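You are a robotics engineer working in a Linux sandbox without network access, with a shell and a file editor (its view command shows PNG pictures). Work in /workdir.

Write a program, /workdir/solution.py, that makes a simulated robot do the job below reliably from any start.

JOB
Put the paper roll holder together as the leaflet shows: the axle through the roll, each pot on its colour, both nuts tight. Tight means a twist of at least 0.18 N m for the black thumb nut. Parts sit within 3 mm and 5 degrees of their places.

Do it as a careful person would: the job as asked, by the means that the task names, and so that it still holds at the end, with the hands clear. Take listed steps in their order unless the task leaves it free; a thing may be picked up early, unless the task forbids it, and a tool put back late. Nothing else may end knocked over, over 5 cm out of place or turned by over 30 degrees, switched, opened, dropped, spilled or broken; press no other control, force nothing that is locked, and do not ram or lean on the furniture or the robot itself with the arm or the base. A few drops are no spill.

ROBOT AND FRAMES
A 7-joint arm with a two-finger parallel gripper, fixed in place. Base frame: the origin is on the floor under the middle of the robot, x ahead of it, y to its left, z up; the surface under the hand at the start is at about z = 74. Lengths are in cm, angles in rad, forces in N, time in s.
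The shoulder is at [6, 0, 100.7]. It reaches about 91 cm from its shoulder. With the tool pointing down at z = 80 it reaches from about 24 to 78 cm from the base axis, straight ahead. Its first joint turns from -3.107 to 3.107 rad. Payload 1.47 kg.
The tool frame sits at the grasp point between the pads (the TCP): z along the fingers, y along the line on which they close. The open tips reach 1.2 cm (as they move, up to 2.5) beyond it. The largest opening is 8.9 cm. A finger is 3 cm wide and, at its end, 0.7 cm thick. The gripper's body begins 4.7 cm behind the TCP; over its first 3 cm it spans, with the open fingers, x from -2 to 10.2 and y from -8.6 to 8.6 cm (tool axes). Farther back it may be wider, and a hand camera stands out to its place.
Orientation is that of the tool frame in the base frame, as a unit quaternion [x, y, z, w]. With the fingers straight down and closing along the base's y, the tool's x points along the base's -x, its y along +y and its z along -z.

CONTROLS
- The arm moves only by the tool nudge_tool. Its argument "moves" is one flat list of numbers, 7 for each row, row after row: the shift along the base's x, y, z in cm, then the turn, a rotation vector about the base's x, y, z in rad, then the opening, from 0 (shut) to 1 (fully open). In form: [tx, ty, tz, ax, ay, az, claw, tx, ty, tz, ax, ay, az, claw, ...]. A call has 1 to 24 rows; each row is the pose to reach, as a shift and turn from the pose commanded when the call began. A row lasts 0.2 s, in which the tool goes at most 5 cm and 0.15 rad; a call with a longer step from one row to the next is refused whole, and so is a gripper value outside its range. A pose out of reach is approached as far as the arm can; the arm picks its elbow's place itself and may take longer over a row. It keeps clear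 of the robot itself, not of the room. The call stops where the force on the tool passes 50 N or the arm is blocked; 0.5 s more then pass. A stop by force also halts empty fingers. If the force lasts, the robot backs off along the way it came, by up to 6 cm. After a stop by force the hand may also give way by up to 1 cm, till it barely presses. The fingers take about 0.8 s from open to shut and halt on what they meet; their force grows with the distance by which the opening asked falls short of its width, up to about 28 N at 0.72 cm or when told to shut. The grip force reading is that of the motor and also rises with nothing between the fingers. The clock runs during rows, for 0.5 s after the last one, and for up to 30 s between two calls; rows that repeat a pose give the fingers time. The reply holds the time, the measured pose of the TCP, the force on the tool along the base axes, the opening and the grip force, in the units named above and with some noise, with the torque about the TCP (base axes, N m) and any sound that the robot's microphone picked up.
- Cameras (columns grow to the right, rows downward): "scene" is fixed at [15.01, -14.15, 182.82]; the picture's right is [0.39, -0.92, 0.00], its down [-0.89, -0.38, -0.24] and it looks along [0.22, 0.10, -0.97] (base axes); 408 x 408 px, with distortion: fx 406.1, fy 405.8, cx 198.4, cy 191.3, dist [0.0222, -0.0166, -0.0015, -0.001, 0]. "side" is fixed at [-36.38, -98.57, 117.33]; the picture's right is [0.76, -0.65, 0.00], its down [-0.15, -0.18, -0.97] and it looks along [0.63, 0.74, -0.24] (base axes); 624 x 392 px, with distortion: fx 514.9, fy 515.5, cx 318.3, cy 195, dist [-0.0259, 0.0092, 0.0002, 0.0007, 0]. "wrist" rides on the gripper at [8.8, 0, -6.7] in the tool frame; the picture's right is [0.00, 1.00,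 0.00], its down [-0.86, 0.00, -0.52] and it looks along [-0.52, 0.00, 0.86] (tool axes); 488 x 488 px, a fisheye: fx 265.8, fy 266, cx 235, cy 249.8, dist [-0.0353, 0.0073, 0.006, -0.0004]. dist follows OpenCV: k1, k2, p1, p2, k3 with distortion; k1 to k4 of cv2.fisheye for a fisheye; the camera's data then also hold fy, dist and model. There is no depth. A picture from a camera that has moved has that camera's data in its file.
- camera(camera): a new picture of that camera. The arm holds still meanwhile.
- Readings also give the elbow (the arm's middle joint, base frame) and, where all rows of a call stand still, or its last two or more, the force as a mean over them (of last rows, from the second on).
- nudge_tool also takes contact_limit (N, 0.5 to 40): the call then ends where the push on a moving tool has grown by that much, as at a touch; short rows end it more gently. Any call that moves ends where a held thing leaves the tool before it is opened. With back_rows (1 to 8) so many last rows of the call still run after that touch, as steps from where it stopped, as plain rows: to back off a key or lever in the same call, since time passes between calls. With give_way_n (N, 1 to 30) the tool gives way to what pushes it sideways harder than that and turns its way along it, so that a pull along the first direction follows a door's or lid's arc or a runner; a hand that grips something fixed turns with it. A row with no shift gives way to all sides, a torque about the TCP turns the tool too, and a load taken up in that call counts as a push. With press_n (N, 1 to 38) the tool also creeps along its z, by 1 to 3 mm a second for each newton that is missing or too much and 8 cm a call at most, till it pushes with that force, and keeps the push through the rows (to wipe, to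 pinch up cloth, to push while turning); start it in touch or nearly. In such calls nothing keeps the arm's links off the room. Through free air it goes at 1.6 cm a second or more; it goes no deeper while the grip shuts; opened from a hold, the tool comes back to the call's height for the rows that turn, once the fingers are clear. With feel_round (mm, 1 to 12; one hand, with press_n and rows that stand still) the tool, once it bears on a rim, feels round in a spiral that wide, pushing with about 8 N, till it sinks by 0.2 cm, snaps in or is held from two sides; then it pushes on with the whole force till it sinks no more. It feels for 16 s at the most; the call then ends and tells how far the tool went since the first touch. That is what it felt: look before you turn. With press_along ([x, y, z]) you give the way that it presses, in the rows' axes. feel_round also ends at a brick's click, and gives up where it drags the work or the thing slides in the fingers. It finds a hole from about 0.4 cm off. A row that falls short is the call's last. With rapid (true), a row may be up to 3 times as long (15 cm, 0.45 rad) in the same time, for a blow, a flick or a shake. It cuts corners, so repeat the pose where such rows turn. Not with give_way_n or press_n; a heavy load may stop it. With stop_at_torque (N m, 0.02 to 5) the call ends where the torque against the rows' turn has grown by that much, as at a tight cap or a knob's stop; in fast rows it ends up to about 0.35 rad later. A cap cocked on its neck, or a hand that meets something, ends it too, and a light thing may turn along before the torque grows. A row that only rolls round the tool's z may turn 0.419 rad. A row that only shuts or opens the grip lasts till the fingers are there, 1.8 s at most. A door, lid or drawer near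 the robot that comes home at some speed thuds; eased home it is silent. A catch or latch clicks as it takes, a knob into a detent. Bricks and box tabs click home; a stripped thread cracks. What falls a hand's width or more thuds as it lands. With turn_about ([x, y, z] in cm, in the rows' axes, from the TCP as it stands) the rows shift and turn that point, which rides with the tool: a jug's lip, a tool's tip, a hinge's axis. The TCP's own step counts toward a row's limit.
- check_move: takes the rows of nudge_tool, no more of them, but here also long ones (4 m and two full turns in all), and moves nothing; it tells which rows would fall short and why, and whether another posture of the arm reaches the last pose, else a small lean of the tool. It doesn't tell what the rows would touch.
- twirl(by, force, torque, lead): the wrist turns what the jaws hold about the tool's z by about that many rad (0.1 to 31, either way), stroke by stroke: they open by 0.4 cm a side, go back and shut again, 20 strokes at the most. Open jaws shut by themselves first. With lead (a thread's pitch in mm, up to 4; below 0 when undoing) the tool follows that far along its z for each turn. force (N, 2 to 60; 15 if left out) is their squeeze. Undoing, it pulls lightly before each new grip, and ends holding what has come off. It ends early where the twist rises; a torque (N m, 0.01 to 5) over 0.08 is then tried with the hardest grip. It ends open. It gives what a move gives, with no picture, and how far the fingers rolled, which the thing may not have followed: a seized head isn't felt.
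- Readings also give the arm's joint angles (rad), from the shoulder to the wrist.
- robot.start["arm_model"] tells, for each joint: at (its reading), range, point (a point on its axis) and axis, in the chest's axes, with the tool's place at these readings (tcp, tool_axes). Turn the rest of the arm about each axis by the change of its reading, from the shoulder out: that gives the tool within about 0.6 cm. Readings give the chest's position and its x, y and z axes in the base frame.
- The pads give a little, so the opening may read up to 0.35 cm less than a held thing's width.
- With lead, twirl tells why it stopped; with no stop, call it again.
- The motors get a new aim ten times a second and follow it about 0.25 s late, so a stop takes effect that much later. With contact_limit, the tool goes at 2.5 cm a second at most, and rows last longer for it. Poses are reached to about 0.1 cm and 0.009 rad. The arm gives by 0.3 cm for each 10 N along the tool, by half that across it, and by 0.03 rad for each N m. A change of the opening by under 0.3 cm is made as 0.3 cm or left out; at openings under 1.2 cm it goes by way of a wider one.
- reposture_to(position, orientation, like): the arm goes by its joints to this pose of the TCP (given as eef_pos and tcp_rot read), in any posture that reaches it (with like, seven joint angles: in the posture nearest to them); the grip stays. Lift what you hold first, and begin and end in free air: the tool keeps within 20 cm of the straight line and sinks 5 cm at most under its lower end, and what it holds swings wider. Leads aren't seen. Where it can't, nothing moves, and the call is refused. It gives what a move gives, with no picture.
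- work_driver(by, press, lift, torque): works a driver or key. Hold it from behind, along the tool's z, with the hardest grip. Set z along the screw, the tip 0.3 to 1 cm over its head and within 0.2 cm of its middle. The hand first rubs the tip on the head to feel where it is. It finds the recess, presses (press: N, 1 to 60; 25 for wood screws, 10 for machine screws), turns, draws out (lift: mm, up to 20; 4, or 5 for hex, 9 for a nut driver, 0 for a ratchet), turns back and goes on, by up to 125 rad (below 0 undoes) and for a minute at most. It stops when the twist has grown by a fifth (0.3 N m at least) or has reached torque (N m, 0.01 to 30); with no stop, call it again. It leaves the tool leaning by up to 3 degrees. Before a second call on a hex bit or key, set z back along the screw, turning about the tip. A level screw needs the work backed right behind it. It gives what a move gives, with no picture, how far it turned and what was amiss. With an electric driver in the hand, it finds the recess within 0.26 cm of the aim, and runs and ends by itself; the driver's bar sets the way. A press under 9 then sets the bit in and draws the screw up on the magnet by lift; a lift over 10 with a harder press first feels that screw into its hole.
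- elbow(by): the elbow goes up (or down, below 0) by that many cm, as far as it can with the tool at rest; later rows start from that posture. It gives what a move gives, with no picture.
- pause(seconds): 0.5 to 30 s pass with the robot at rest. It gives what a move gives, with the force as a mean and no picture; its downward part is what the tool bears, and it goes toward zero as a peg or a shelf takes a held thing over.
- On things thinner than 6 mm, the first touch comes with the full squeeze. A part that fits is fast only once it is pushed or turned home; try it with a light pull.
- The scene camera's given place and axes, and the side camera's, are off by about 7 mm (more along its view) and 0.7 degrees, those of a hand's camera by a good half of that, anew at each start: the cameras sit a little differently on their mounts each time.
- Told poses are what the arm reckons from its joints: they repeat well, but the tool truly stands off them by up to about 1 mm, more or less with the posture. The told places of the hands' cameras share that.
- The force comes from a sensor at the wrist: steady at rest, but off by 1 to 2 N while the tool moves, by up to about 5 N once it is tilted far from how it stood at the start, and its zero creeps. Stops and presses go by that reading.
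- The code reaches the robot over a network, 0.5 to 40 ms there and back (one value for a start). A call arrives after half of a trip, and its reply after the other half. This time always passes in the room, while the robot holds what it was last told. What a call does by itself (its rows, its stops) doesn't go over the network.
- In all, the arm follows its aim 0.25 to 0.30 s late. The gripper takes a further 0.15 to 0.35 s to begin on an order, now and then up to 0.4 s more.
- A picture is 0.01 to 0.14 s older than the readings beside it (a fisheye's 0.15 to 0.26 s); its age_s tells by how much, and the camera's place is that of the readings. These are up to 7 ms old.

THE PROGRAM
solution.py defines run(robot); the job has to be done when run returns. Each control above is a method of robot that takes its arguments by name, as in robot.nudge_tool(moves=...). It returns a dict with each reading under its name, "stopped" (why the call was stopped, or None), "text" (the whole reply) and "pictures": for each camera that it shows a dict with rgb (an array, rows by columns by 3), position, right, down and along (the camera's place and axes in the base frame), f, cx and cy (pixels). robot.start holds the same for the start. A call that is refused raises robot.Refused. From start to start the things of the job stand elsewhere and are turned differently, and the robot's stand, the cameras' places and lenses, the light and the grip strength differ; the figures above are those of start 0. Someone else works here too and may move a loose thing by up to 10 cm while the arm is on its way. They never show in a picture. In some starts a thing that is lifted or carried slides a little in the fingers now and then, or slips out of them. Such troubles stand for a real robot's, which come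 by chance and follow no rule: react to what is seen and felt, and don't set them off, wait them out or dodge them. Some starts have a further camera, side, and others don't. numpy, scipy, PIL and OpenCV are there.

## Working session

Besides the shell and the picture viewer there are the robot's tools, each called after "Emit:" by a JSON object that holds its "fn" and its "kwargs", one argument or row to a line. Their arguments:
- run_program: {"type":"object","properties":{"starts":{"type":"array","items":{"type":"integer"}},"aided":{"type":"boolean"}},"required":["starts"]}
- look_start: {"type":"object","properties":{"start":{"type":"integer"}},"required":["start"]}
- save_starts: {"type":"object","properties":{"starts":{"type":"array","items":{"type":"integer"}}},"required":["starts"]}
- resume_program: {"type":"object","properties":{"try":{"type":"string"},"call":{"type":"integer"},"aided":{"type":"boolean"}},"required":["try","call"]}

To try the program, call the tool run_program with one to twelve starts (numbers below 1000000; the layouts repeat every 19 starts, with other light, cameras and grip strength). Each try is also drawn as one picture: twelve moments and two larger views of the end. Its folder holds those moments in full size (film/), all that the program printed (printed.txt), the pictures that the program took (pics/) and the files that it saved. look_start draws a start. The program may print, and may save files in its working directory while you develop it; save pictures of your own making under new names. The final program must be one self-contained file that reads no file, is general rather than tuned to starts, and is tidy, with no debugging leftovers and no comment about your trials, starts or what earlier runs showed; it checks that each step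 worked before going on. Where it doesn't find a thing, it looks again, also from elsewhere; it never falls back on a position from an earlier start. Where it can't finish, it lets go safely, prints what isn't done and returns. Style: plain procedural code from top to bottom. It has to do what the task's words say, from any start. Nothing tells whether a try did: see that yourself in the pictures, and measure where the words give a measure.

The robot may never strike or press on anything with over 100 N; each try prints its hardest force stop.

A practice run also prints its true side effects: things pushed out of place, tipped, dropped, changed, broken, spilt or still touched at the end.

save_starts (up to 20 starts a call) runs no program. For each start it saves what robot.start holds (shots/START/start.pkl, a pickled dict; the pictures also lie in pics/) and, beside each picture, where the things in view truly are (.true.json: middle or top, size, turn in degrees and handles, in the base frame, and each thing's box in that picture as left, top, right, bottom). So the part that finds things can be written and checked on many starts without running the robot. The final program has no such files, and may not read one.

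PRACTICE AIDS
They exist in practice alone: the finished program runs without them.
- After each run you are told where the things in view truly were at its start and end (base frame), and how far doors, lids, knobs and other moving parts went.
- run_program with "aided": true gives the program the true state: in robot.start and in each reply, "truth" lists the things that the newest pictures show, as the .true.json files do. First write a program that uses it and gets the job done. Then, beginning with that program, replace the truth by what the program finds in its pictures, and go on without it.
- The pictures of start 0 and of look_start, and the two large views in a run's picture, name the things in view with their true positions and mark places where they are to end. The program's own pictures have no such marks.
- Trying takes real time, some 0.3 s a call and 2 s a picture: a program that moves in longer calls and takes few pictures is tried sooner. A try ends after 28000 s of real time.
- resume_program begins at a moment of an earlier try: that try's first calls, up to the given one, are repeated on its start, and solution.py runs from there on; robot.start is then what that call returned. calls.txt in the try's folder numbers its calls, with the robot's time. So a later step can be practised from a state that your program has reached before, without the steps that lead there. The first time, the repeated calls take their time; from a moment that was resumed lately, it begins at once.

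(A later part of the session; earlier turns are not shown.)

Emit:
{"fn": "run_program", "kwargs": {
  "starts": [212,213,214,215,216,217,218,221,222,226,227,228]
}}

```text
start 212: the program ran to its end; ended at 1393 s after 873 calls; force stops 0; side effects: none; picture: runs/025_start212/film.png
truly, at the start (base frame, cm): roll holder base middle [46.3, 11.3, 76.1], turned -91.0 degrees; slotted holder cheek middle [36.5, -16.2, 78.9], turned -92.0 degrees; slotted holder cheek middle [47.5, -16.6, 78.9], turned -92.0 degrees; green crayon pot middle [40.5, -22.7, 78.6], turned -7.0 degrees; red crayon pot middle [42.5, -35.7, 78.6], turned -121.0 degrees; blue crayon pot middle [52.1, -23.1, 78.6], turned 7.0 degrees; yellow crayon pot middle [50.7, -34.2, 78.6], turned 14.0 degrees; drawing paper roll middle [42.7, 50.8, 78.0], turned 1.0 degrees; wooden roll axle middle [42.8, 42.6, 77.6], turned 1.0 degrees; paper guide bar middle [43.0, 35.6, 77.1], turned 1.0 degrees; black thumb nut middle [25.7, -11.2, 75.5], turned 53.0 degrees; black thumb nut middle [28.6, -18.7, 76.4], turned -46.0 degrees; holder parts board middle [41.3, -23.8, 74.9], turned -92.0 degrees
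truly, at the end (base frame, cm): roll holder base middle [46.2, 11.2, 76.1], turned -91.0 degrees; slotted holder cheek middle [46.1, -0.7, 79.1], turned 89.0 degrees; slotted holder cheek middle [46.3, 23.2, 79.1], turned -90.0 degrees; green crayon pot middle [53.8, 7.7, 78.1], turned 69.0 degrees; red crayon pot middle [53.9, 21.7, 78.1], turned -54.0 degrees; blue crayon pot middle [53.7, 0.7, 78.1], turned 73.0 degrees; yellow crayon pot middle [53.9, 14.7, 78.1], turned 97.0 degrees; drawing paper roll middle [46.2, 11.2, 81.0], turned 89.0 degrees; wooden roll axle middle [46.2, 11.3, 81.2], turned 89.0 degrees; paper guide bar middle [37.4, 11.3, 76.9], turned 90.0 degrees; black thumb nut middle [37.5, 23.9, 78.0], turned -100.0 degrees; black thumb nut middle [37.3, -1.3, 78.0], turned 123.0 degrees; paper roll holder leaflet middle [70.2, 10.1, 87.3], turned -93.0 degrees; paper roll board middle [42.8, 43.6, 75.6], turned -89.0 degrees
Setback: the second cheek does not go into its seat
Setback: the second nut has moved
The paper roll holder is put together.

start 213: the program ran to its end; ended at 1066 s after 678 calls; force stops 0; side effects: none; picture: runs/025_start213/film.png
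truly, at the start (base frame, cm): roll holder base middle [25.7, 42.2, 76.1], turned 133.0 degrees; slotted holder cheek middle [42.9, 20.1, 78.9], turned -40.0 degrees; slotted holder cheek middle [50.1, 28.5, 78.9], turned -40.0 degrees; green crayon pot middle [57.6, -3.7, 76.5], turned -131.0 degrees; red crayon pot middle [60.7, 11.8, 78.6], turned 138.0 degrees; blue crayon pot middle [52.1, 36.7, 78.6], turned 143.0 degrees; yellow crayon pot middle [71.1, 26.2, 77.5], turned -7.0 degrees; drawing paper roll middle [0.1, 75.3, 78.0], turned 41.0 degrees; wooden roll axle middle [5.5, 69.2, 77.6], turned 41.0 degrees; paper guide bar middle [10.1, 63.9, 77.1], turned 41.0 degrees; black thumb nut middle [45.3, 5.9, 76.4], turned -74.0 degrees; black thumb nut middle [43.8, 15.4, 76.4], turned -139.0 degrees; holder parts board middle [51.9, 19.0, 74.9], turned -40.0 degrees; paper roll holder leaflet middle [52.4, 59.6, 87.3], turned -43.0 degrees
truly, at the end (base frame, cm): roll holder base middle [25.5, 41.4, 76.1], turned 132.0 degrees; slotted holder cheek middle [17.5, 50.3, 79.1], turned -48.0 degrees; slotted holder cheek middle [33.6, 32.5, 79.1], turned 132.0 degrees; green crayon pot middle [17.6, 39.0, 78.1], turned 80.0 degrees; red crayon pot middle [27.0, 28.6, 78.1], turned -147.0 degrees; blue crayon pot middle [12.9, 44.1, 78.1], turned -146.0 degrees; yellow crayon pot middle [22.3, 33.7, 78.1], turned 45.0 degrees; drawing paper roll middle [25.5, 41.5, 81.0], turned -48.0 degrees; wooden roll axle middle [25.5, 41.4, 81.2], turned -48.0 degrees; paper guide bar middle [32.1, 47.3, 76.9], turned 132.0 degrees; black thumb nut middle [23.6, 56.6, 78.0], turned 129.0 degrees; black thumb nut middle [40.5, 38.0, 78.0], turned 31.0 degrees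; holder parts board middle [51.9, 19.0, 74.9], turned -40.0 degrees; paper roll holder leaflet middle [52.4, 59.6, 87.3], turned -43.0 degrees
The paper roll holder is put together.

start 214: the program ran to its end; ended at 1354 s after 894 calls; force stops 0; side effects: none; picture: runs/025_start214/film.png
truly, at the start (base frame, cm): roll holder base middle [43.3, 7.2, 76.1], turned 88.0 degrees; slotted holder cheek middle [40.6, -18.8, 78.9], turned -85.0 degrees; slotted holder cheek middle [51.6, -17.9, 78.9], turned -85.0 degrees; green crayon pot middle [49.2, -23.5, 78.6], turned 26.0 degrees; red crayon pot middle [35.6, -26.6, 78.6], turned 95.0 degrees; blue crayon pot middle [61.7, -32.7, 78.6], turned 46.0 degrees; yellow crayon pot middle [54.4, -33.4, 78.6], turned -85.0 degrees; drawing paper roll middle [45.3, 50.4, 78.0], turned 8.0 degrees; wooden roll axle middle [46.5, 42.2, 77.6], turned 8.0 degrees; paper guide bar middle [47.5, 35.3, 77.1], turned 8.0 degrees; black thumb nut middle [36.9, -34.3, 76.4], turned -54.0 degrees; black thumb nut middle [27.7, -37.1, 74.6], turned -32.0 degrees; holder parts board middle [46.2, -25.8, 74.9], turned -85.0 degrees
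truly, at the end (base frame, cm): roll holder base middle [43.0, 7.0, 76.1], turned 87.0 degrees; slotted holder cheek middle [42.4, -5.0, 79.1], turned 88.0 degrees; slotted holder cheek middle [43.5, 19.0, 79.1], turned -92.0 degrees; green crayon pot middle [35.6, 10.8, 78.1], turned 139.0 degrees; red crayon pot middle [35.0, -3.2, 78.1], turned 142.0 degrees; blue crayon pot middle [35.9, 17.8, 78.1], turned 102.0 degrees; yellow crayon pot middle [35.3, 3.8, 78.1], turned -12.0 degrees; drawing paper roll middle [43.0, 7.0, 81.0], turned 87.0 degrees; wooden roll axle middle [43.0, 7.0, 81.2], turned 87.0 degrees; paper guide bar middle [51.8, 6.6, 76.9], turned 87.0 degrees; black thumb nut middle [52.3, 19.2, 78.0], turned 153.0 degrees; black thumb nut middle [51.2, -6.0, 78.0], turned -42.0 degrees; paper roll holder leaflet middle [74.4, 6.1, 87.3], turned -90.0 degrees; paper roll board middle [46.3, 43.2, 75.6], turned -82.0 degrees; holder parts board middle [46.2, -25.8, 74.9], turned -85.0 degrees
Setback: the second nut is upside down
The paper roll holder is put together.

start 215: the program ran to its end; ended at 1312 s after 854 calls; force stops 0; side effects: none; picture: runs/025_start215/film.png
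truly, at the start (base frame, cm): roll holder base middle [43.3, -2.6, 76.1], turned 82.0 degrees; slotted holder cheek middle [40.3, -30.1, 78.9], turned -94.0 degrees; slotted holder cheek middle [51.3, -31.0, 78.9], turned -94.0 degrees; green crayon pot middle [31.9, -30.1, 78.6], turned 134.0 degrees; red crayon pot middle [30.5, -43.0, 78.6], turned 165.0 degrees; blue crayon pot middle [66.4, -36.2, 76.5], turned -86.0 degrees; yellow crayon pot middle [65.6, -55.0, 76.5], turned -126.0 degrees; drawing paper roll middle [47.9, 39.0, 78.0], turned -4.0 degrees; wooden roll axle middle [47.3, 30.8, 77.6], turned -4.0 degrees; paper guide bar middle [46.8, 23.9, 77.1], turned -4.0 degrees; black thumb nut middle [50.4, -36.4, 76.4], turned -21.0 degrees; black thumb nut middle [31.1, -48.9, 76.4], turned 75.0 degrees; holder parts board middle [44.7, -38.0, 74.9], turned -94.0 degrees; paper roll holder leaflet middle [75.0, -1.2, 87.3], turned -88.0 degrees
truly, at the end (base frame, cm): roll holder base middle [43.1, -2.7, 76.1], turned 81.0 degrees; slotted holder cheek middle [41.2, -14.5, 79.1], turned 81.0 degrees; slotted holder cheek middle [44.9, 9.2, 79.1], turned -99.0 degrees; green crayon pot middle [36.1, 1.9, 78.1], turned -133.0 degrees; red crayon pot middle [34.0, -11.9, 78.1], turned 179.0 degrees; blue crayon pot middle [37.2, 8.9, 78.1], turned -175.0 degrees; yellow crayon pot middle [35.1, -4.9, 78.1], turned -100.0 degrees; drawing paper roll middle [43.1, -2.6, 81.0], turned 81.0 degrees; wooden roll axle middle [43.1, -2.6, 81.2], turned 81.0 degrees; paper guide bar middle [51.8, -4.1, 76.9], turned 81.0 degrees; black thumb nut middle [53.7, 8.4, 78.0], turned -179.0 degrees; black thumb nut middle [49.8, -16.5, 78.0], turned -106.0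 degrees; paper roll holder leaflet middle [75.0, -1.2, 87.3], turned -88.0 degrees; paper roll board middle [47.4, 31.8, 75.6], turned -94.0 degrees
Setback: the blue pot has moved
The paper roll holder is put together.

start 216: the program ran to its end; ended at 1281 s after 854 calls; force stops 0; side effects: none; picture: runs/025_start216/film.png
truly, at the start (base frame, cm): roll holder base middle [46.4, 13.8, 76.1], turned -86.0 degrees; slotted holder cheek middle [39.2, -15.6, 78.9], turned -90.0 degrees; slotted holder cheek middle [50.2, -15.6, 78.9], turned -90.0 degrees; green crayon pot middle [31.1, -24.2, 78.6], turned -5.0 degrees; red crayon pot middle [47.5, -43.1, 76.5], turned 5.0 degrees; blue crayon pot middle [66.8, -33.7, 76.5], turned 92.0 degrees; yellow crayon pot middle [66.3, -17.4, 76.5], turned -84.0 degrees; drawing paper roll middle [48.0, 54.4, 78.0], turned -3.0 degrees; wooden roll axle middle [47.6, 46.2, 77.6], turned -3.0 degrees; paper guide bar middle [47.2, 39.3, 77.1], turned -3.0 degrees; black thumb nut middle [38.5, -35.1, 76.4], turned -112.0 degrees; black thumb nut middle [49.7, -27.6, 76.4], turned -91.0 degrees; paper roll board middle [47.7, 47.2, 75.6], turned -93.0 degrees
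truly, at the end (base frame, cm): roll holder base middle [45.9, 13.3, 76.1], turned -87.0 degrees; slotted holder cheek middle [45.2, 25.3, 79.1], turned -87.0 degrees; slotted holder cheek middle [46.5, 1.3, 79.1], turned 93.0 degrees; green crayon pot middle [53.7, 10.3, 78.1], turned 85.0 degrees; red crayon pot middle [52.9, 24.3, 78.1], turned -31.0 degrees; blue crayon pot middle [54.1, 3.3, 78.1], turned 67.0 degrees; yellow crayon pot middle [53.2, 17.3, 78.1], turned -101.0 degrees; drawing paper roll middle [45.9, 13.3, 81.0], turned 93.0 degrees; wooden roll axle middle [45.9, 13.3, 81.2], turned 93.0 degrees; paper guide bar middle [37.1, 12.9, 76.9], turned 93.0 degrees; black thumb nut middle [37.8, 0.3, 78.0], turned 67.0 degrees; black thumb nut middle [36.4, 25.4, 78.0], turned 114.0 degrees; holder parts board middle [44.1, -23.1, 74.9], turned -90.0 degrees; paper roll holder leaflet middle [72.0, 8.1, 87.3], turned -94.0 degrees
The paper roll holder is put together.

start 217: the program ran to its end; ended at 1654 s after 1099 calls; force stops 0; side effects: none; picture: runs/025_start217/film.png
truly, at the start (base frame, cm): roll holder base middle [49.5, 12.9, 76.1], turned -96.0 degrees; slotted holder cheek middle [41.7, -13.3, 78.9], turned -95.0 degrees; slotted holder cheek middle [52.7, -14.3, 78.9], turned -95.0 degrees; green crayon pot middle [33.2, -21.4, 78.6], turned -17.0 degrees; red crayon pot middle [42.8, -29.2, 78.6], turned -95.0 degrees; blue crayon pot middle [57.9, -22.4, 78.6], turned -10.0 degrees; yellow crayon pot middle [54.4, -34.4, 78.6], turned 45.0 degrees; drawing paper roll middle [44.9, 55.6, 78.0], turned 7.0 degrees; wooden roll axle middle [46.0, 47.5, 77.6], turned 7.0 degrees; paper guide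 bar middle [46.9, 40.5, 77.1], turned 7.0 degrees; black thumb nut middle [29.1, -32.9, 75.4], turned 177.0 degrees; black thumb nut middle [30.8, -10.5, 75.4], turned 76.0 degrees; holder parts board middle [46.0, -21.2, 74.9], turned -95.0 degrees
truly, at the end (base frame, cm): roll holder base middle [49.3, 12.8, 76.1], turned -96.0 degrees; slotted holder cheek middle [48.1, 0.9, 79.1], turned 84.0 degrees; slotted holder cheek middle [50.6, 24.7, 79.1], turned -96.0 degrees; green crayon pot middle [56.6, 8.6, 78.1], turned 35.0 degrees; red crayon pot middle [58.0, 22.5, 78.1], turned -21.0 degrees; blue crayon pot middle [55.8, 1.6, 78.1], turned 40.0 degrees; yellow crayon pot middle [57.3, 15.6, 78.1], turned 125.0 degrees; drawing paper roll middle [49.3, 12.9, 81.0], turned 84.0 degrees; wooden roll axle middle [49.3, 12.8, 81.2], turned 84.0 degrees; paper guide bar middle [40.5, 13.7, 76.9], turned 84.0 degrees; black thumb nut middle [39.2, 1.2, 78.0], turned 99.0 degrees; black thumb nut middle [41.9, 26.3, 78.0], turned 171.0 degrees; holder parts board middle [46.0, -21.2, 74.9], turned -95.0 degrees; paper roll holder leaflet middle [74.9, 12.9, 87.3], turned -93.0 degrees
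Setback: the yellow pot slipped out of the fingers
Setback: the second nut is upside down
Setback: the second nut has moved
Setback: the second nut is upside down
The paper roll holder is put together.

start 218: the program ran to its end; ended at 999 s after 657 calls; force stops 0; side effects: none; picture: runs/025_start218/film.png
truly, at the start (base frame, cm): roll holder base middle [41.4, 13.5, 76.1], turned -90.0 degrees; slotted holder cheek middle [35.5, -10.7, 78.9], turned -91.0 degrees; slotted holder cheek middle [46.5, -10.9, 78.9], turned -91.0 degrees; green crayon pot middle [26.0, -11.5, 78.6], turned -49.0 degrees; red crayon pot middle [38.4, -22.8, 78.6], turned 137.0 degrees; blue crayon pot middle [49.4, -17.4, 78.6], turned 4.0 degrees; yellow crayon pot middle [51.8, -26.0, 78.6], turned 150.0 degrees; drawing paper roll middle [41.3, 53.3, 78.0], turned -5.0 degrees; wooden roll axle middle [40.5, 45.1, 77.6], turned -5.0 degrees; paper guide bar middle [39.9, 38.1, 77.1], turned -5.0 degrees; black thumb nut middle [32.3, -17.4, 76.4], turned -91.0 degrees; black thumb nut middle [34.1, -6.0, 76.4], turned -101.0 degrees; holder parts board middle [40.3, -18.3, 74.9], turned -91.0 degrees; paper roll holder leaflet middle [69.7, 12.0, 87.3], turned -87.0 degrees
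truly, at the end (base frame, cm): roll holder base middle [41.4, 13.5, 76.1], turned -90.0 degrees; slotted holder cheek middle [41.4, 1.5, 79.1], turned 90.0 degrees; slotted holder cheek middle [41.4, 25.5, 79.1], turned -90.0 degrees; green crayon pot middle [49.0, 10.0, 78.1], turned -7.0 degrees; red crayon pot middle [48.9, 24.0, 78.1], turned -135.0 degrees; blue crayon pot middle [49.1, 3.0, 78.1], turned 80.0 degrees; yellow crayon pot middle [48.9, 17.0, 78.1], turned -142.0 degrees; drawing paper roll middle [41.4, 13.4, 81.0], turned 90.0 degrees; wooden roll axle middle [41.4, 13.6, 81.2], turned 90.0 degrees; paper guide bar middle [32.6, 13.5, 76.9], turned 90.0 degrees; black thumb nut middle [32.5, 26.1, 78.0], turned 126.0 degrees; black thumb nut middle [32.6, 0.9, 78.0], turned 27.0 degrees; paper roll holder leaflet middle [69.7, 12.0, 87.3], turned -87.0 degrees; holder parts board middle [40.3, -18.3, 74.9], turned -91.0 degrees
Setback: the red pot has moved
The paper roll holder is put together.

start 221: the program ran to its end; ended at 1392 s after 951 calls; force stops 0; side effects: none; picture: runs/025_start221/film.png
truly, at the start (base frame, cm): roll holder base middle [31.7, 49.8, 76.1], turned -46.0 degrees; slotted holder cheek middle [45.0, 24.0, 78.9], turned -46.0 degrees; slotted holder cheek middle [52.9, 31.7, 78.9], turned -46.0 degrees; green crayon pot middle [55.0, 21.9, 78.6], turned -30.0 degrees; red crayon pot middle [60.0, 12.0, 78.6], turned -8.0 degrees; blue crayon pot middle [71.7, 29.4, 77.5], turned 151.0 degrees; yellow crayon pot middle [68.2, 38.7, 76.5], turned 130.0 degrees; drawing paper roll middle [2.3, 76.2, 78.0], turned 52.0 degrees; wooden roll axle middle [8.7, 71.2, 77.6], turned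 52.0 degrees; paper guide bar middle [14.2, 66.8, 77.1], turned 52.0 degrees; black thumb nut middle [63.4, 17.9, 76.4], turned 139.0 degrees; black thumb nut middle [42.0, 30.4, 75.4], turned -132.0 degrees; holder parts board middle [53.9, 22.1, 74.9], turned -46.0 degrees
truly, at the end (base frame, cm): roll holder base middle [31.7, 49.4, 76.1], turned -45.0 degrees; slotted holder cheek middle [23.2, 57.9, 79.1], turned -46.0 degrees; slotted holder cheek middle [40.1, 40.8, 79.1], turned 135.0 degrees; green crayon pot middle [39.4, 52.2, 78.1], turned 42.0 degrees; red crayon pot middle [29.7, 62.3, 78.1], turned 74.0 degrees; blue crayon pot middle [44.5, 47.3, 78.1], turned -147.0 degrees; yellow crayon pot middle [34.6, 57.3, 78.1], turned -131.0 degrees; drawing paper roll middle [31.7, 49.3, 81.0], turned -45.0 degrees; wooden roll axle middle [31.6, 49.4, 81.2], turned -45.0 degrees; paper guide bar middle [25.4, 43.2, 76.9], turned 135.0 degrees; black thumb nut middle [16.5, 52.1, 78.0], turned -8.0 degrees; black thumb nut middle [34.3, 34.2, 78.0], turned 42.0 degrees; paper roll holder leaflet middle [50.0, 70.5, 87.3], turned -44.0 degrees; holder parts board middle [53.9, 22.1, 74.9], turned -46.0 degrees
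Setback: the second nut is upside down
The paper roll holder is put together.

start 222: the program ran to its end; ended at 1460 s after 961 calls; force stops 0; side effects: none; picture: runs/025_start222/film.png
truly, at the start (base frame, cm): roll holder base middle [42.2, 2.0, 76.1], turned -97.0 degrees; slotted holder cheek middle [41.6, -21.9, 78.9], turned -90.0 degrees; slotted holder cheek middle [52.6, -21.9, 78.9], turned -90.0 degrees; green crayon pot middle [49.6, -34.2, 78.6], turned 10.0 degrees; red crayon pot middle [33.7, -41.4, 78.6], turned 77.0 degrees; blue crayon pot middle [69.4, -29.4, 76.5], turned -88.0 degrees; yellow crayon pot middle [60.1, -40.2, 78.6], turned 20.0 degrees; drawing paper roll middle [48.3, 42.1, 78.0], turned -3.0 degrees; wooden roll axle middle [47.9, 33.9, 77.6], turned -3.0 degrees; paper guide bar middle [47.6, 26.9, 77.1], turned -3.0 degrees; black thumb nut middle [31.9, -26.2, 76.4], turned 139.0 degrees; black thumb nut middle [31.7, -20.5, 76.4], turned 101.0 degrees; paper roll board middle [48.0, 34.9, 75.6], turned -93.0 degrees
truly, at the end (base frame, cm): roll holder base middle [41.9, 2.0, 76.1], turned -97.0 degrees; slotted holder cheek middle [43.4, 13.9, 79.1], turned -97.0 degrees; slotted holder cheek middle [40.4, -9.9, 79.1], turned 83.0 degrees; green crayon pot middle [49.0, -2.4, 78.1], turned 112.0 degrees; red crayon pot middle [50.7, 11.5, 78.1], turned 166.0 degrees; blue crayon pot middle [48.1, -9.4, 78.1], turned -61.0 degrees; yellow crayon pot middle [49.9, 4.5, 78.1], turned 63.0 degrees; drawing paper roll middle [41.9, 2.0, 81.0], turned 83.0 degrees; wooden roll axle middle [41.9, 2.1, 81.2], turned 83.0 degrees; paper guide bar middle [33.2, 3.2, 76.9], turned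 83.0 degrees; black thumb nut middle [34.8, 15.6, 78.0], turned -13.0 degrees; black thumb nut middle [31.6, -9.4, 78.0], turned -112.0 degrees; paper roll holder leaflet middle [75.0, 2.5, 87.3], turned -90.0 degrees; holder parts board middle [46.6, -29.3, 74.9], turned -89.0 degrees; paper roll board middle [48.0, 34.9, 75.6], turned -92.0 degrees
Setback: the green pot slipped out of the fingers
Setback: the second cheek slipped out of the fingers
Setback: the second cheek has moved
Setback: the second cheek has moved
Setback: the second cheek has moved
Setback: the fingers missed the second nut
The paper roll holder is put together.

start 226: the program ran to its end; ended at 1124 s after 742 calls; force stops 0; side effects: none; picture: runs/025_start226/film.png
truly, at the start (base frame, cm): roll holder base middle [37.8, 47.3, 76.1], turned -46.0 degrees; slotted holder cheek middle [49.0, 21.4, 78.9], turned -41.0 degrees; slotted holder cheek middle [56.3, 29.7, 78.9], turned -41.0 degrees; green crayon pot middle [55.6, 19.8, 78.6], turned 177.0 degrees; red crayon pot middle [68.0, 1.8, 76.5], turned 50.0 degrees; blue crayon pot middle [61.0, 36.2, 78.6], turned 16.0 degrees; yellow crayon pot middle [69.7, 29.7, 78.6], turned 73.0 degrees; drawing paper roll middle [6.4, 72.1, 78.0], turned 51.0 degrees; wooden roll axle middle [12.7, 66.9, 77.6], turned 51.0 degrees; paper guide bar middle [18.1, 62.5, 77.1], turned 51.0 degrees; black thumb nut middle [47.1, 14.1, 76.4], turned 59.0 degrees; black thumb nut middle [56.9, -1.0, 75.4], turned -13.0 degrees; paper roll board middle [12.0, 67.6, 75.6], turned -39.0 degrees
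truly, at the end (base frame, cm): roll holder base middle [37.7, 47.1, 76.1], turned -46.0 degrees; slotted holder cheek middle [46.1, 38.5, 79.1], turned 134.0 degrees; slotted holder cheek middle [29.3, 55.6, 79.1], turned -45.0 degrees; green crayon pot middle [45.6, 50.0, 78.1], turned -115.0 degrees; red crayon pot middle [35.8, 60.0, 78.1], turned 94.0 degrees; blue crayon pot middle [50.5, 45.0, 78.1], turned -6.0 degrees; yellow crayon pot middle [40.8, 54.9, 78.1], turned 137.0 degrees; drawing paper roll middle [37.6, 47.1, 81.0], turned 134.0 degrees; wooden roll axle middle [37.6, 47.1, 81.2], turned 134.0 degrees; paper guide bar middle [31.4, 40.9, 76.9], turned 134.0 degrees; black thumb nut middle [22.6, 49.9, 78.0], turned -113.0 degrees; black thumb nut middle [40.3, 31.9, 78.0], turned 84.0 degrees; paper roll board middle [12.0, 67.7, 75.6], turned -40.0 degrees; holder parts board middle [57.9, 20.2, 74.9], turned -41.0 degrees
The paper roll holder is put together.

start 227: the program ran to its end; ended at 1401 s after 938 calls; force stops 0; side effects: none; picture: runs/025_start227/film.png
truly, at the start (base frame, cm): roll holder base middle [30.2, 40.8, 76.1], turned 45.0 degrees; slotted holder cheek middle [43.9, 19.2, 78.9], turned -37.0 degrees; slotted holder cheek middle [50.5, 28.0, 78.9], turned -37.0 degrees; green crayon pot middle [52.1, 19.5, 78.6], turned -65.0 degrees; red crayon pot middle [65.9, 4.1, 76.5], turned 55.0 degrees; blue crayon pot middle [54.6, 36.0, 78.6], turned 152.0 degrees; yellow crayon pot middle [74.3, 15.9, 76.5], turned -131.0 degrees; drawing paper roll middle [5.4, 67.0, 78.0], turned 41.0 degrees; wooden roll axle middle [10.7, 60.8, 77.6], turned 41.0 degrees; paper guide bar middle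 [15.3, 55.5, 77.1], turned 41.0 degrees; black thumb nut middle [40.4, 11.1, 76.4], turned 48.0 degrees; black thumb nut middle [45.4, 9.3, 76.4], turned 135.0 degrees; paper roll board middle [10.1, 61.6, 75.6], turned -49.0 degrees
truly, at the end (base frame, cm): roll holder base middle [30.5, 39.6, 76.1], turned 47.0 degrees; slotted holder cheek middle [22.3, 30.8, 79.1], turned 47.0 degrees; slotted holder cheek middle [38.6, 48.4, 79.1], turned -133.0 degrees; green crayon pot middle [27.3, 47.3, 78.1], turned -33.0 degrees; red crayon pot middle [17.7, 37.1, 78.1], turned 157.0 degrees; blue crayon pot middle [32.0, 52.5, 78.1], turned -143.0 degrees; yellow crayon pot middle [22.6, 42.2, 78.1], turned 129.0 degrees; drawing paper roll middle [30.5, 39.6, 81.0], turned 47.0 degrees; wooden roll axle middle [30.5, 39.6, 81.2], turned 47.0 degrees; paper guide bar middle [36.9, 33.6, 76.9], turned 47.0 degrees; black thumb nut middle [28.4, 24.4, 78.0], turned -151.0 degrees; black thumb nut middle [45.5, 42.9, 78.0], turned -61.0 degrees; paper roll board middle [10.1, 61.6, 75.6], turned -49.0 degrees; paper roll holder leaflet middle [52.8, 60.3, 87.3], turned -45.0 degrees
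Setback: the yellow pot does not go into its seat
Setback: the first cheek slipped out of the fingers
The paper roll holder is put together.

start 228: the program ran to its end; ended at 1461 s after 985 calls; force stops 0; side effects: none; picture: runs/025_start228/film.png
truly, at the start (base frame, cm): roll holder base middle [41.5, 14.2, 76.1], turned -2.0 degrees; slotted holder cheek middle [35.0, -14.5, 78.9], turned -91.0 degrees; slotted holder cheek middle [46.0, -14.8, 78.9], turned -91.0 degrees; green crayon pot middle [32.8, -23.1, 78.6], turned 158.0 degrees; red crayon pot middle [40.4, -26.3, 78.6], turned -16.0 degrees; blue crayon pot middle [53.9, -31.4, 78.6], turned -171.0 degrees; yellow crayon pot middle [61.1, -15.5, 76.5], turned -93.0 degrees; drawing paper roll middle [41.0, 49.8, 78.0], turned -7.0 degrees; wooden roll axle middle [40.0, 41.7, 77.6], turned -7.0 degrees; paper guide bar middle [39.2, 34.7, 77.1], turned -7.0 degrees; black thumb nut middle [27.1, -12.1, 76.4], turned -133.0 degrees; black thumb nut middle [40.8, -38.8, 74.6], turned -48.0 degrees; paper roll holder leaflet middle [70.0, 13.5, 87.3], turned -88.0 degrees; paper roll board middle [40.1, 42.7, 75.6], turned -97.0 degrees; holder parts board middle [39.8, -22.2, 74.9], turned -91.0 degrees
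truly, at the end (base frame, cm): roll holder base middle [40.8, 13.8, 76.1], turned -3.0 degrees; slotted holder cheek middle [28.8, 14.3, 79.1], turned -3.0 degrees; slotted holder cheek middle [52.8, 13.2, 79.1], turned 177.0 degrees; green crayon pot middle [44.6, 21.2, 78.1], turned -127.0 degrees; red crayon pot middle [30.7, 21.9, 78.1], turned 68.0 degrees; blue crayon pot middle [51.7, 20.8, 78.1], turned -114.0 degrees; yellow crayon pot middle [37.7, 21.6, 78.1], turned -5.0 degrees; drawing paper roll middle [40.8, 13.8, 81.0], turned -3.0 degrees; wooden roll axle middle [40.8, 13.8, 81.2], turned -3.0 degrees; paper guide bar middle [40.4, 5.0, 76.9], turned -3.0 degrees; black thumb nut middle [27.8, 5.6, 78.0], turned 52.0 degrees; black thumb nut middle [52.9, 4.4, 78.0], turned -87.0 degrees; paper roll board middle [40.1, 42.7, 75.6], turned -97.0 degrees; paper roll holder leaflet middle [70.0, 13.5, 87.3], turned -88.0 degrees
Setback: the second nut is upside down
The paper roll holder is put together.
```

```bash
cd /workdir; for d in runs/025_*; do echo -n "$(basename $d) tight=$(grep -c 'torque asked for' $d/log.txt) twirls=$(grep -c ' twirl ' $d/log.txt) failed=$(grep -c 'travel failed' $d/log.txt) feel=$(grep -c feel_round $d/log.txt) | "; done; echo; grep -h ' twirl ' runs/025_start212/log.txt | cut -c1-520; hl(){ grep -v '^   \. ' runs/$1/log.txt | cut -c1-130; }; echo 212; hl 025_start212 | grep -B22 -A8 'does not go' | grep -v 'recheck base'; echo 227; hl 025_start227 | grep -B22 -A6 'does not go'| grep -v 'recheck base'
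```

```text
025_start212 tight=2 twirls=3 failed=2 feel=2 | 025_start213 tight=2 twirls=2 failed=0 feel=3 | 025_start214 tight=2 twirls=2 failed=0 feel=2 | 025_start215 tight=2 twirls=3 failed=0 feel=2 | 025_start216 tight=2 twirls=2 failed=0 feel=5 | 025_start217 tight=2 twirls=2 failed=0 feel=3 | 025_start218 tight=2 twirls=2 failed=0 feel=3 | 025_start221 tight=2 twirls=4 failed=0 feel=1 | 025_start222 tight=2 twirls=2 failed=0 feel=2 | 025_start226 tight=2 twirls=2 failed=0 feel=2 | 025_start227 tight=2 twirls=2 failed=0 feel=5 | 025_start228 tight=2 twirls=2 failed=0 feel=4 | 
   . 702 twirl {'by': 1.2, 'lead': 1.0, 'torque': 0.27} t1107 [37.29 -1.28 80.44] F[-1.2  0.2 -0.6] M[-0.03 -0.2   0.01] w4.15 j0.29 J[-0.41 -0.21  0.4   2.8   0.15  0.54] the twist at the wrist rose to the torque asked for || ingers rolled: 0.175 | strokes: 2 | stopped: the twist at the wrist rose to the torque asked for
   . 847 twirl {'by': 1.2, 'lead': 1.0, 'torque': 0.27} t1351 [37.52 23.89 80.26] F[-1.   0.1 -0.4] M[-0.02 -0.16  0.  ] w4.15 j1.31 J[ 0.38  0.06  0.27  2.52 -0.04  0.56]  || ingers rolled: 1.204 | strokes: 3
   . 850 twirl {'by': 1.2, 'lead': 1.0, 'torque': 0.22} t1369 [37.56 23.89 80.23] F[-1.  -0.1 -0.4] M[ 0.01 -0.17  0.01] w4.15 j0.71 J[ 0.36  0.07  0.29  2.51 -0.04  0.57] the twist at the wrist rose to the torque asked for || ingers rolled: 0.628 | strokes: 2 | stopped: the twist at the wrist rose to the torque asked for
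212
[254 t416 c147]  regauge second cheek [-0.11  0.01  1.05] 
[266 t427 c150]   slid? 0.68 0.60
[266 t427 c150]   slid? 0.61 0.68
[266 t427 c150]  regauge second cheek [ 0. -0.  1.] 
[267 t431 c150] brought second cheek [46.34 23.26 80.08] hd-1 lean0
[268 t432 c150] lower short 4.07
[269 t433 c150] sink False
[272 t435 c153]   slid? 0.77 0.80
[272 t435 c153]   slid? 0.60 0.77
[272 t435 c153]  regauge second cheek [ 0. -0.  1.] 
[273 t438 c153] brought second cheek [46.37 23.26 80.08] hd-1 lean0
[274 t439 c153] lower short 4.11
[275 t440 c153] sink False
[278 t441 c155]   slid? 0.79 0.67
[278 t441 c155]   slid? 0.61 0.79
[278 t441 c155]  regauge second cheek [-0. -0.  1.] 
[279 t445 c156] brought second cheek [46.36 23.26 80.07] hd-1 lean0
[280 t446 c156] lower short 4.16
[281 t446 c156] sink False
[281 t446 c156] PRINT Setback: the second cheek does not go into its seat
[281 t446 c156] free_hand
[283 t448 c158]   slid? 0.72 0.67
[283 t448 c158]   slid? 0.64 0.72
[283 t448 c158]  regauge second cheek [-0. -0.  1.] 
[294 t465 c159]  travel failed [ 37.99 -30.79  84.15] hd-32 lean0
[296 t466 c162]   slid? 0.72 0.69
[296 t466 c162]   slid? 0.61 0.72
[296 t466 c162]  regauge second cheek [-0. -0.  1.] 
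227
[145 t235 c92]  regauge yellow pot [-0.63  0.03  1.77] 
[150 t240 c93]   slid? 0.88 0.93
[150 t240 c93]  regauge yellow pot [-0.61  0.02  1.79] 
[151 t242 c93] brought yellow pot [22.49 42.5  79.59] hd105 lean53
[153 t245 c93] lower short 0.99
[155 t264 c93] sink False
[166 t276 c95]   slid? 0.71 0.68
[166 t276 c95]  regauge yellow pot [-0.59  0.05  1.62] 
[167 t278 c95] brought yellow pot [21.9  42.12 79.46] hd76 lean53
[169 t281 c95] lower short 1.16
[171 t300 c95] sink False
[174 t302 c97]   slid? 0.69 0.90
[174 t302 c97]  regauge yellow pot [-0.92  0.08  1.92] 
[179 t307 c97]  regauge yellow pot [-0.9   0.06  1.91] 
[180 t308 c97] brought yellow pot [22.   41.83 79.97] hd77 lean47
[182 t311 c97] lower short 1.38
[184 t330 c97] sink False
[184 t330 c97] PRINT Setback: the yellow pot does not go into its seat
[184 t330 c97] free_hand
[186 t331 c98]   slid? 0.61 0.65
[186 t331 c98]  regauge yellow pot [-0.92  0.08  1.92] 
[202 t348 c99]  regauge yellow pot [-0.92  0.05  1.83] 
[203 t349 c99] brought yellow pot [33.68 39.26 79.54] hd47 lean42
```

```bash
cd /workdir && hl(){ grep -v '^   \. ' runs/$1/log.txt | cut -c1-130; }; hl 025_start222 | sed -n '/second cheek slipped/,/DONE second cheek/p' | grep -v 'base\|free_hand\|STEP' | head -40; hl 025_start222 | grep -B5 -A8 'fingers missed' | grep -v 'base'; hl 025_start222 | grep 'survey.*nut'
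```

```text
[384 t575 c116] PRINT Setback: the second cheek slipped out of the fingers
[402 t601 c137] measure second cheek False 0.39 [ 45.5  -17.98  78.59] yaw-90.0 tilt5.9
[421 t670 c173] measure second cheek True 0.84 [ 52.57 -16.57  76.91] yaw-48.6 tilt88.5 
[421 t670 c173] pick second cheek 5.6 [-1.73 -0.    2.85] [ 54.28 -14.25  78.59] hd60 lean29
[428 t688 c174] PRINT Setback: the second cheek has moved
[445 t706 c183] measure second cheek True 0.94 [ 52.53 -16.6   76.85] yaw-39.3 tilt89.4 
[445 t706 c183] pick second cheek 5.6 [-1.13 -0.    2.95] [ 54.02 -14.67  78.86] hd60 lean30
[451 t720 c184] PRINT Setback: the second cheek has moved
[468 t739 c192] measure second cheek True 0.93 [ 52.57 -16.59  76.9 ] yaw-39.8 tilt89.4 
[468 t739 c192] pick second cheek 5.6 [-1.13 -0.    2.95] [ 54.04 -14.65  78.91] hd60 lean30
[474 t752 c192] PRINT Setback: the second cheek has moved
[491 t771 c200] measure second cheek True 0.74 [ 52.6  -16.61  77.03] yaw-28.1 tilt90.0 
[491 t771 c201] rearrange second cheek
[491 t771 c208] pick second cheek 5.6 [-2.   -0.    1.85] [ 53.69 -14.93  78.88] hd57 lean0
[504 t799 c211]   slid? 0.42 0.55
[504 t799 c211]  regauge second cheek [-2.   -0.    1.85] 
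[512 t808 c213]   slid? 0.74 0.96
[512 t808 c213]   slid? 0.72 0.96
[512 t808 c213]  regauge second cheek [-2.09 -0.03  1.99] 
[517 t814 c214]  regauge second cheek [-2.08 -0.01  1.98] 
[518 t815 c214] brought second cheek [ 45.56 -37.21  78.59] hd-29 lean4
[520 t818 c214] lower short 0.09
[520 t818 c214] release
[532 t830 c216] measure second cheek True 0.91 [ 43.74 -36.33  76.61] yaw165.8 tilt90.0 
[532 t830 c216] pick second cheek 5.6 [-1.13 -0.    2.95] [ 45.88 -37.52  78.6 ] hd-29 lean30
[547 t848 c216]  regauge second cheek [-1.13  0.    2.91] 
[561 t862 c219]   slid? 0.86 0.86
[561 t862 c219]  regauge second cheek [-1.1  -0.02  2.87] 
[562 t865 c219] brought second cheek [40.72 -7.77 81.48] hd-97 lean60
[564 t870 c219] lower short 0.06
[564 t870 c219] sink True
[564 t870 c219] release
[575 t883 c221] measure second cheek True 0.93 [40.51 -9.79 79.16] yaw83.0 tilt0.1 
[575 t883 c221] DONE second cheek
[729 t1085 c235] measure bar True 0.89 [33.35  3.29 76.87] yaw-97.2 tilt0.0 
[729 t1085 c235] DONE bar
[729 t1085 c235] ==== STEP second nut
[740 t1099 c236] measure second nut True 0.90 [ 31.87 -26.15  76.46] yaw-140.7 tilt0.0 
[740 t1099 c236] pick second nut 2.76 [0.  0.  2.1] [ 31.87 -26.15  78.56] hd-51 lean0
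[750 t1114 c236] PRINT Setback: the fingers missed the second nut
[750 t1114 c236] free_hand
[761 t1127 c237] ==== STEP first nut
[772 t1140 c238] measure first nut True 0.87 [ 31.72 -20.47  76.46] yaw-52.1 tilt0.0 
[772 t1140 c238] pick first nut 2.76 [0.  0.  2.1] [ 31.72 -20.47  78.56] hd-37 lean0
[785 t1155 c239]  regauge first nut [ 0.05 -0.02  2.05] 
[785 t1155 c239] free_turn (np.float64(-2.7), np.float64(2.7))
[54 t86 c62] survey first nut [ 31.75 -20.45  76.45] yaw154.0 tilt0.0
[54 t86 c62] survey second nut [ 31.94 -26.15  76.45] yaw146.5 tilt0.0
```

```bash
cd /workdir; ls; ls src; wc -l src/s[1-9]_*.py; awk 'length>120{print FILENAME": "FNR": "length}' src/s[1-9]_*.py; cat mk.sh
```

```text
a.txt
b.txt
col.py
col2.py
dev.py
e1.py
e2.py
e3.py
e4.py
e5.py
ed.py
explib.py
geo.py
kin.py
lay.py
m1.py
m2.py
m3.py
m4.py
meas.py
mk.sh
mont.py
nutlib.py
nutset.py
o.png
o1.txt
o2.txt
pics
runs
shots
shove_unused.txt
solution.py
src
src_016
src_018
src_021
src_022
src_025
start0
t1.py
t10.py
t11.py
t12.py
t13.py
t14.py
t15.py
t16.py
t17.py
t18.py
t19.py
t2.py
t20.py
t21.py
t22.py
t23.py
t24.py
t25.py
t26.py
t27.py
t28.py
t29.py
t3.py
t30.py
t31.py
t32.py
t33.py
t34.py
t35.py
t36.py
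t37.py
t4.py
t5.py
t6.py
t7.py
t8.py
t9.py
v
c1.py
drops.py
hooks.py
m2.py
m3.py
m4.py
m5.py
mech.py
mlib.py
s1_base.py
s2_arm.py
s3_vision.py
s4_find.py
s5_look.py
s6_handle.py
s7_job.py
stop_roll.py
x1.py
  337 src/s1_base.py
  210 src/s2_arm.py
  304 src/s3_vision.py
  241 src/s4_find.py
  192 src/s5_look.py
  292 src/s6_handle.py
  330 src/s7_job.py
 1906 total
src/s5_look.py: 62: 121
src/s6_handle.py: 31: 121
#!/bin/bash
cd /workdir
cat src/s[1-9]_*.py src/hooks.py $EXTRA > solution.py
if [ -n "$1" ]; then python3 - "$1" <<'PY' >> solution.py
import sys,pickle,base64
b=base64.b64encode(open(sys.argv[1],'rb').read()).decode()
print('''import base64
_S=pickle.loads(base64.b64decode(%r))
def survey():
    places.update(_S['places']); held.update(_S['held']); state.update(_S['state']); state['aim']=tool_pose()
'''%b)
PY
fi
python3 -c "import ast;ast.parse(open('solution.py').read())"
```

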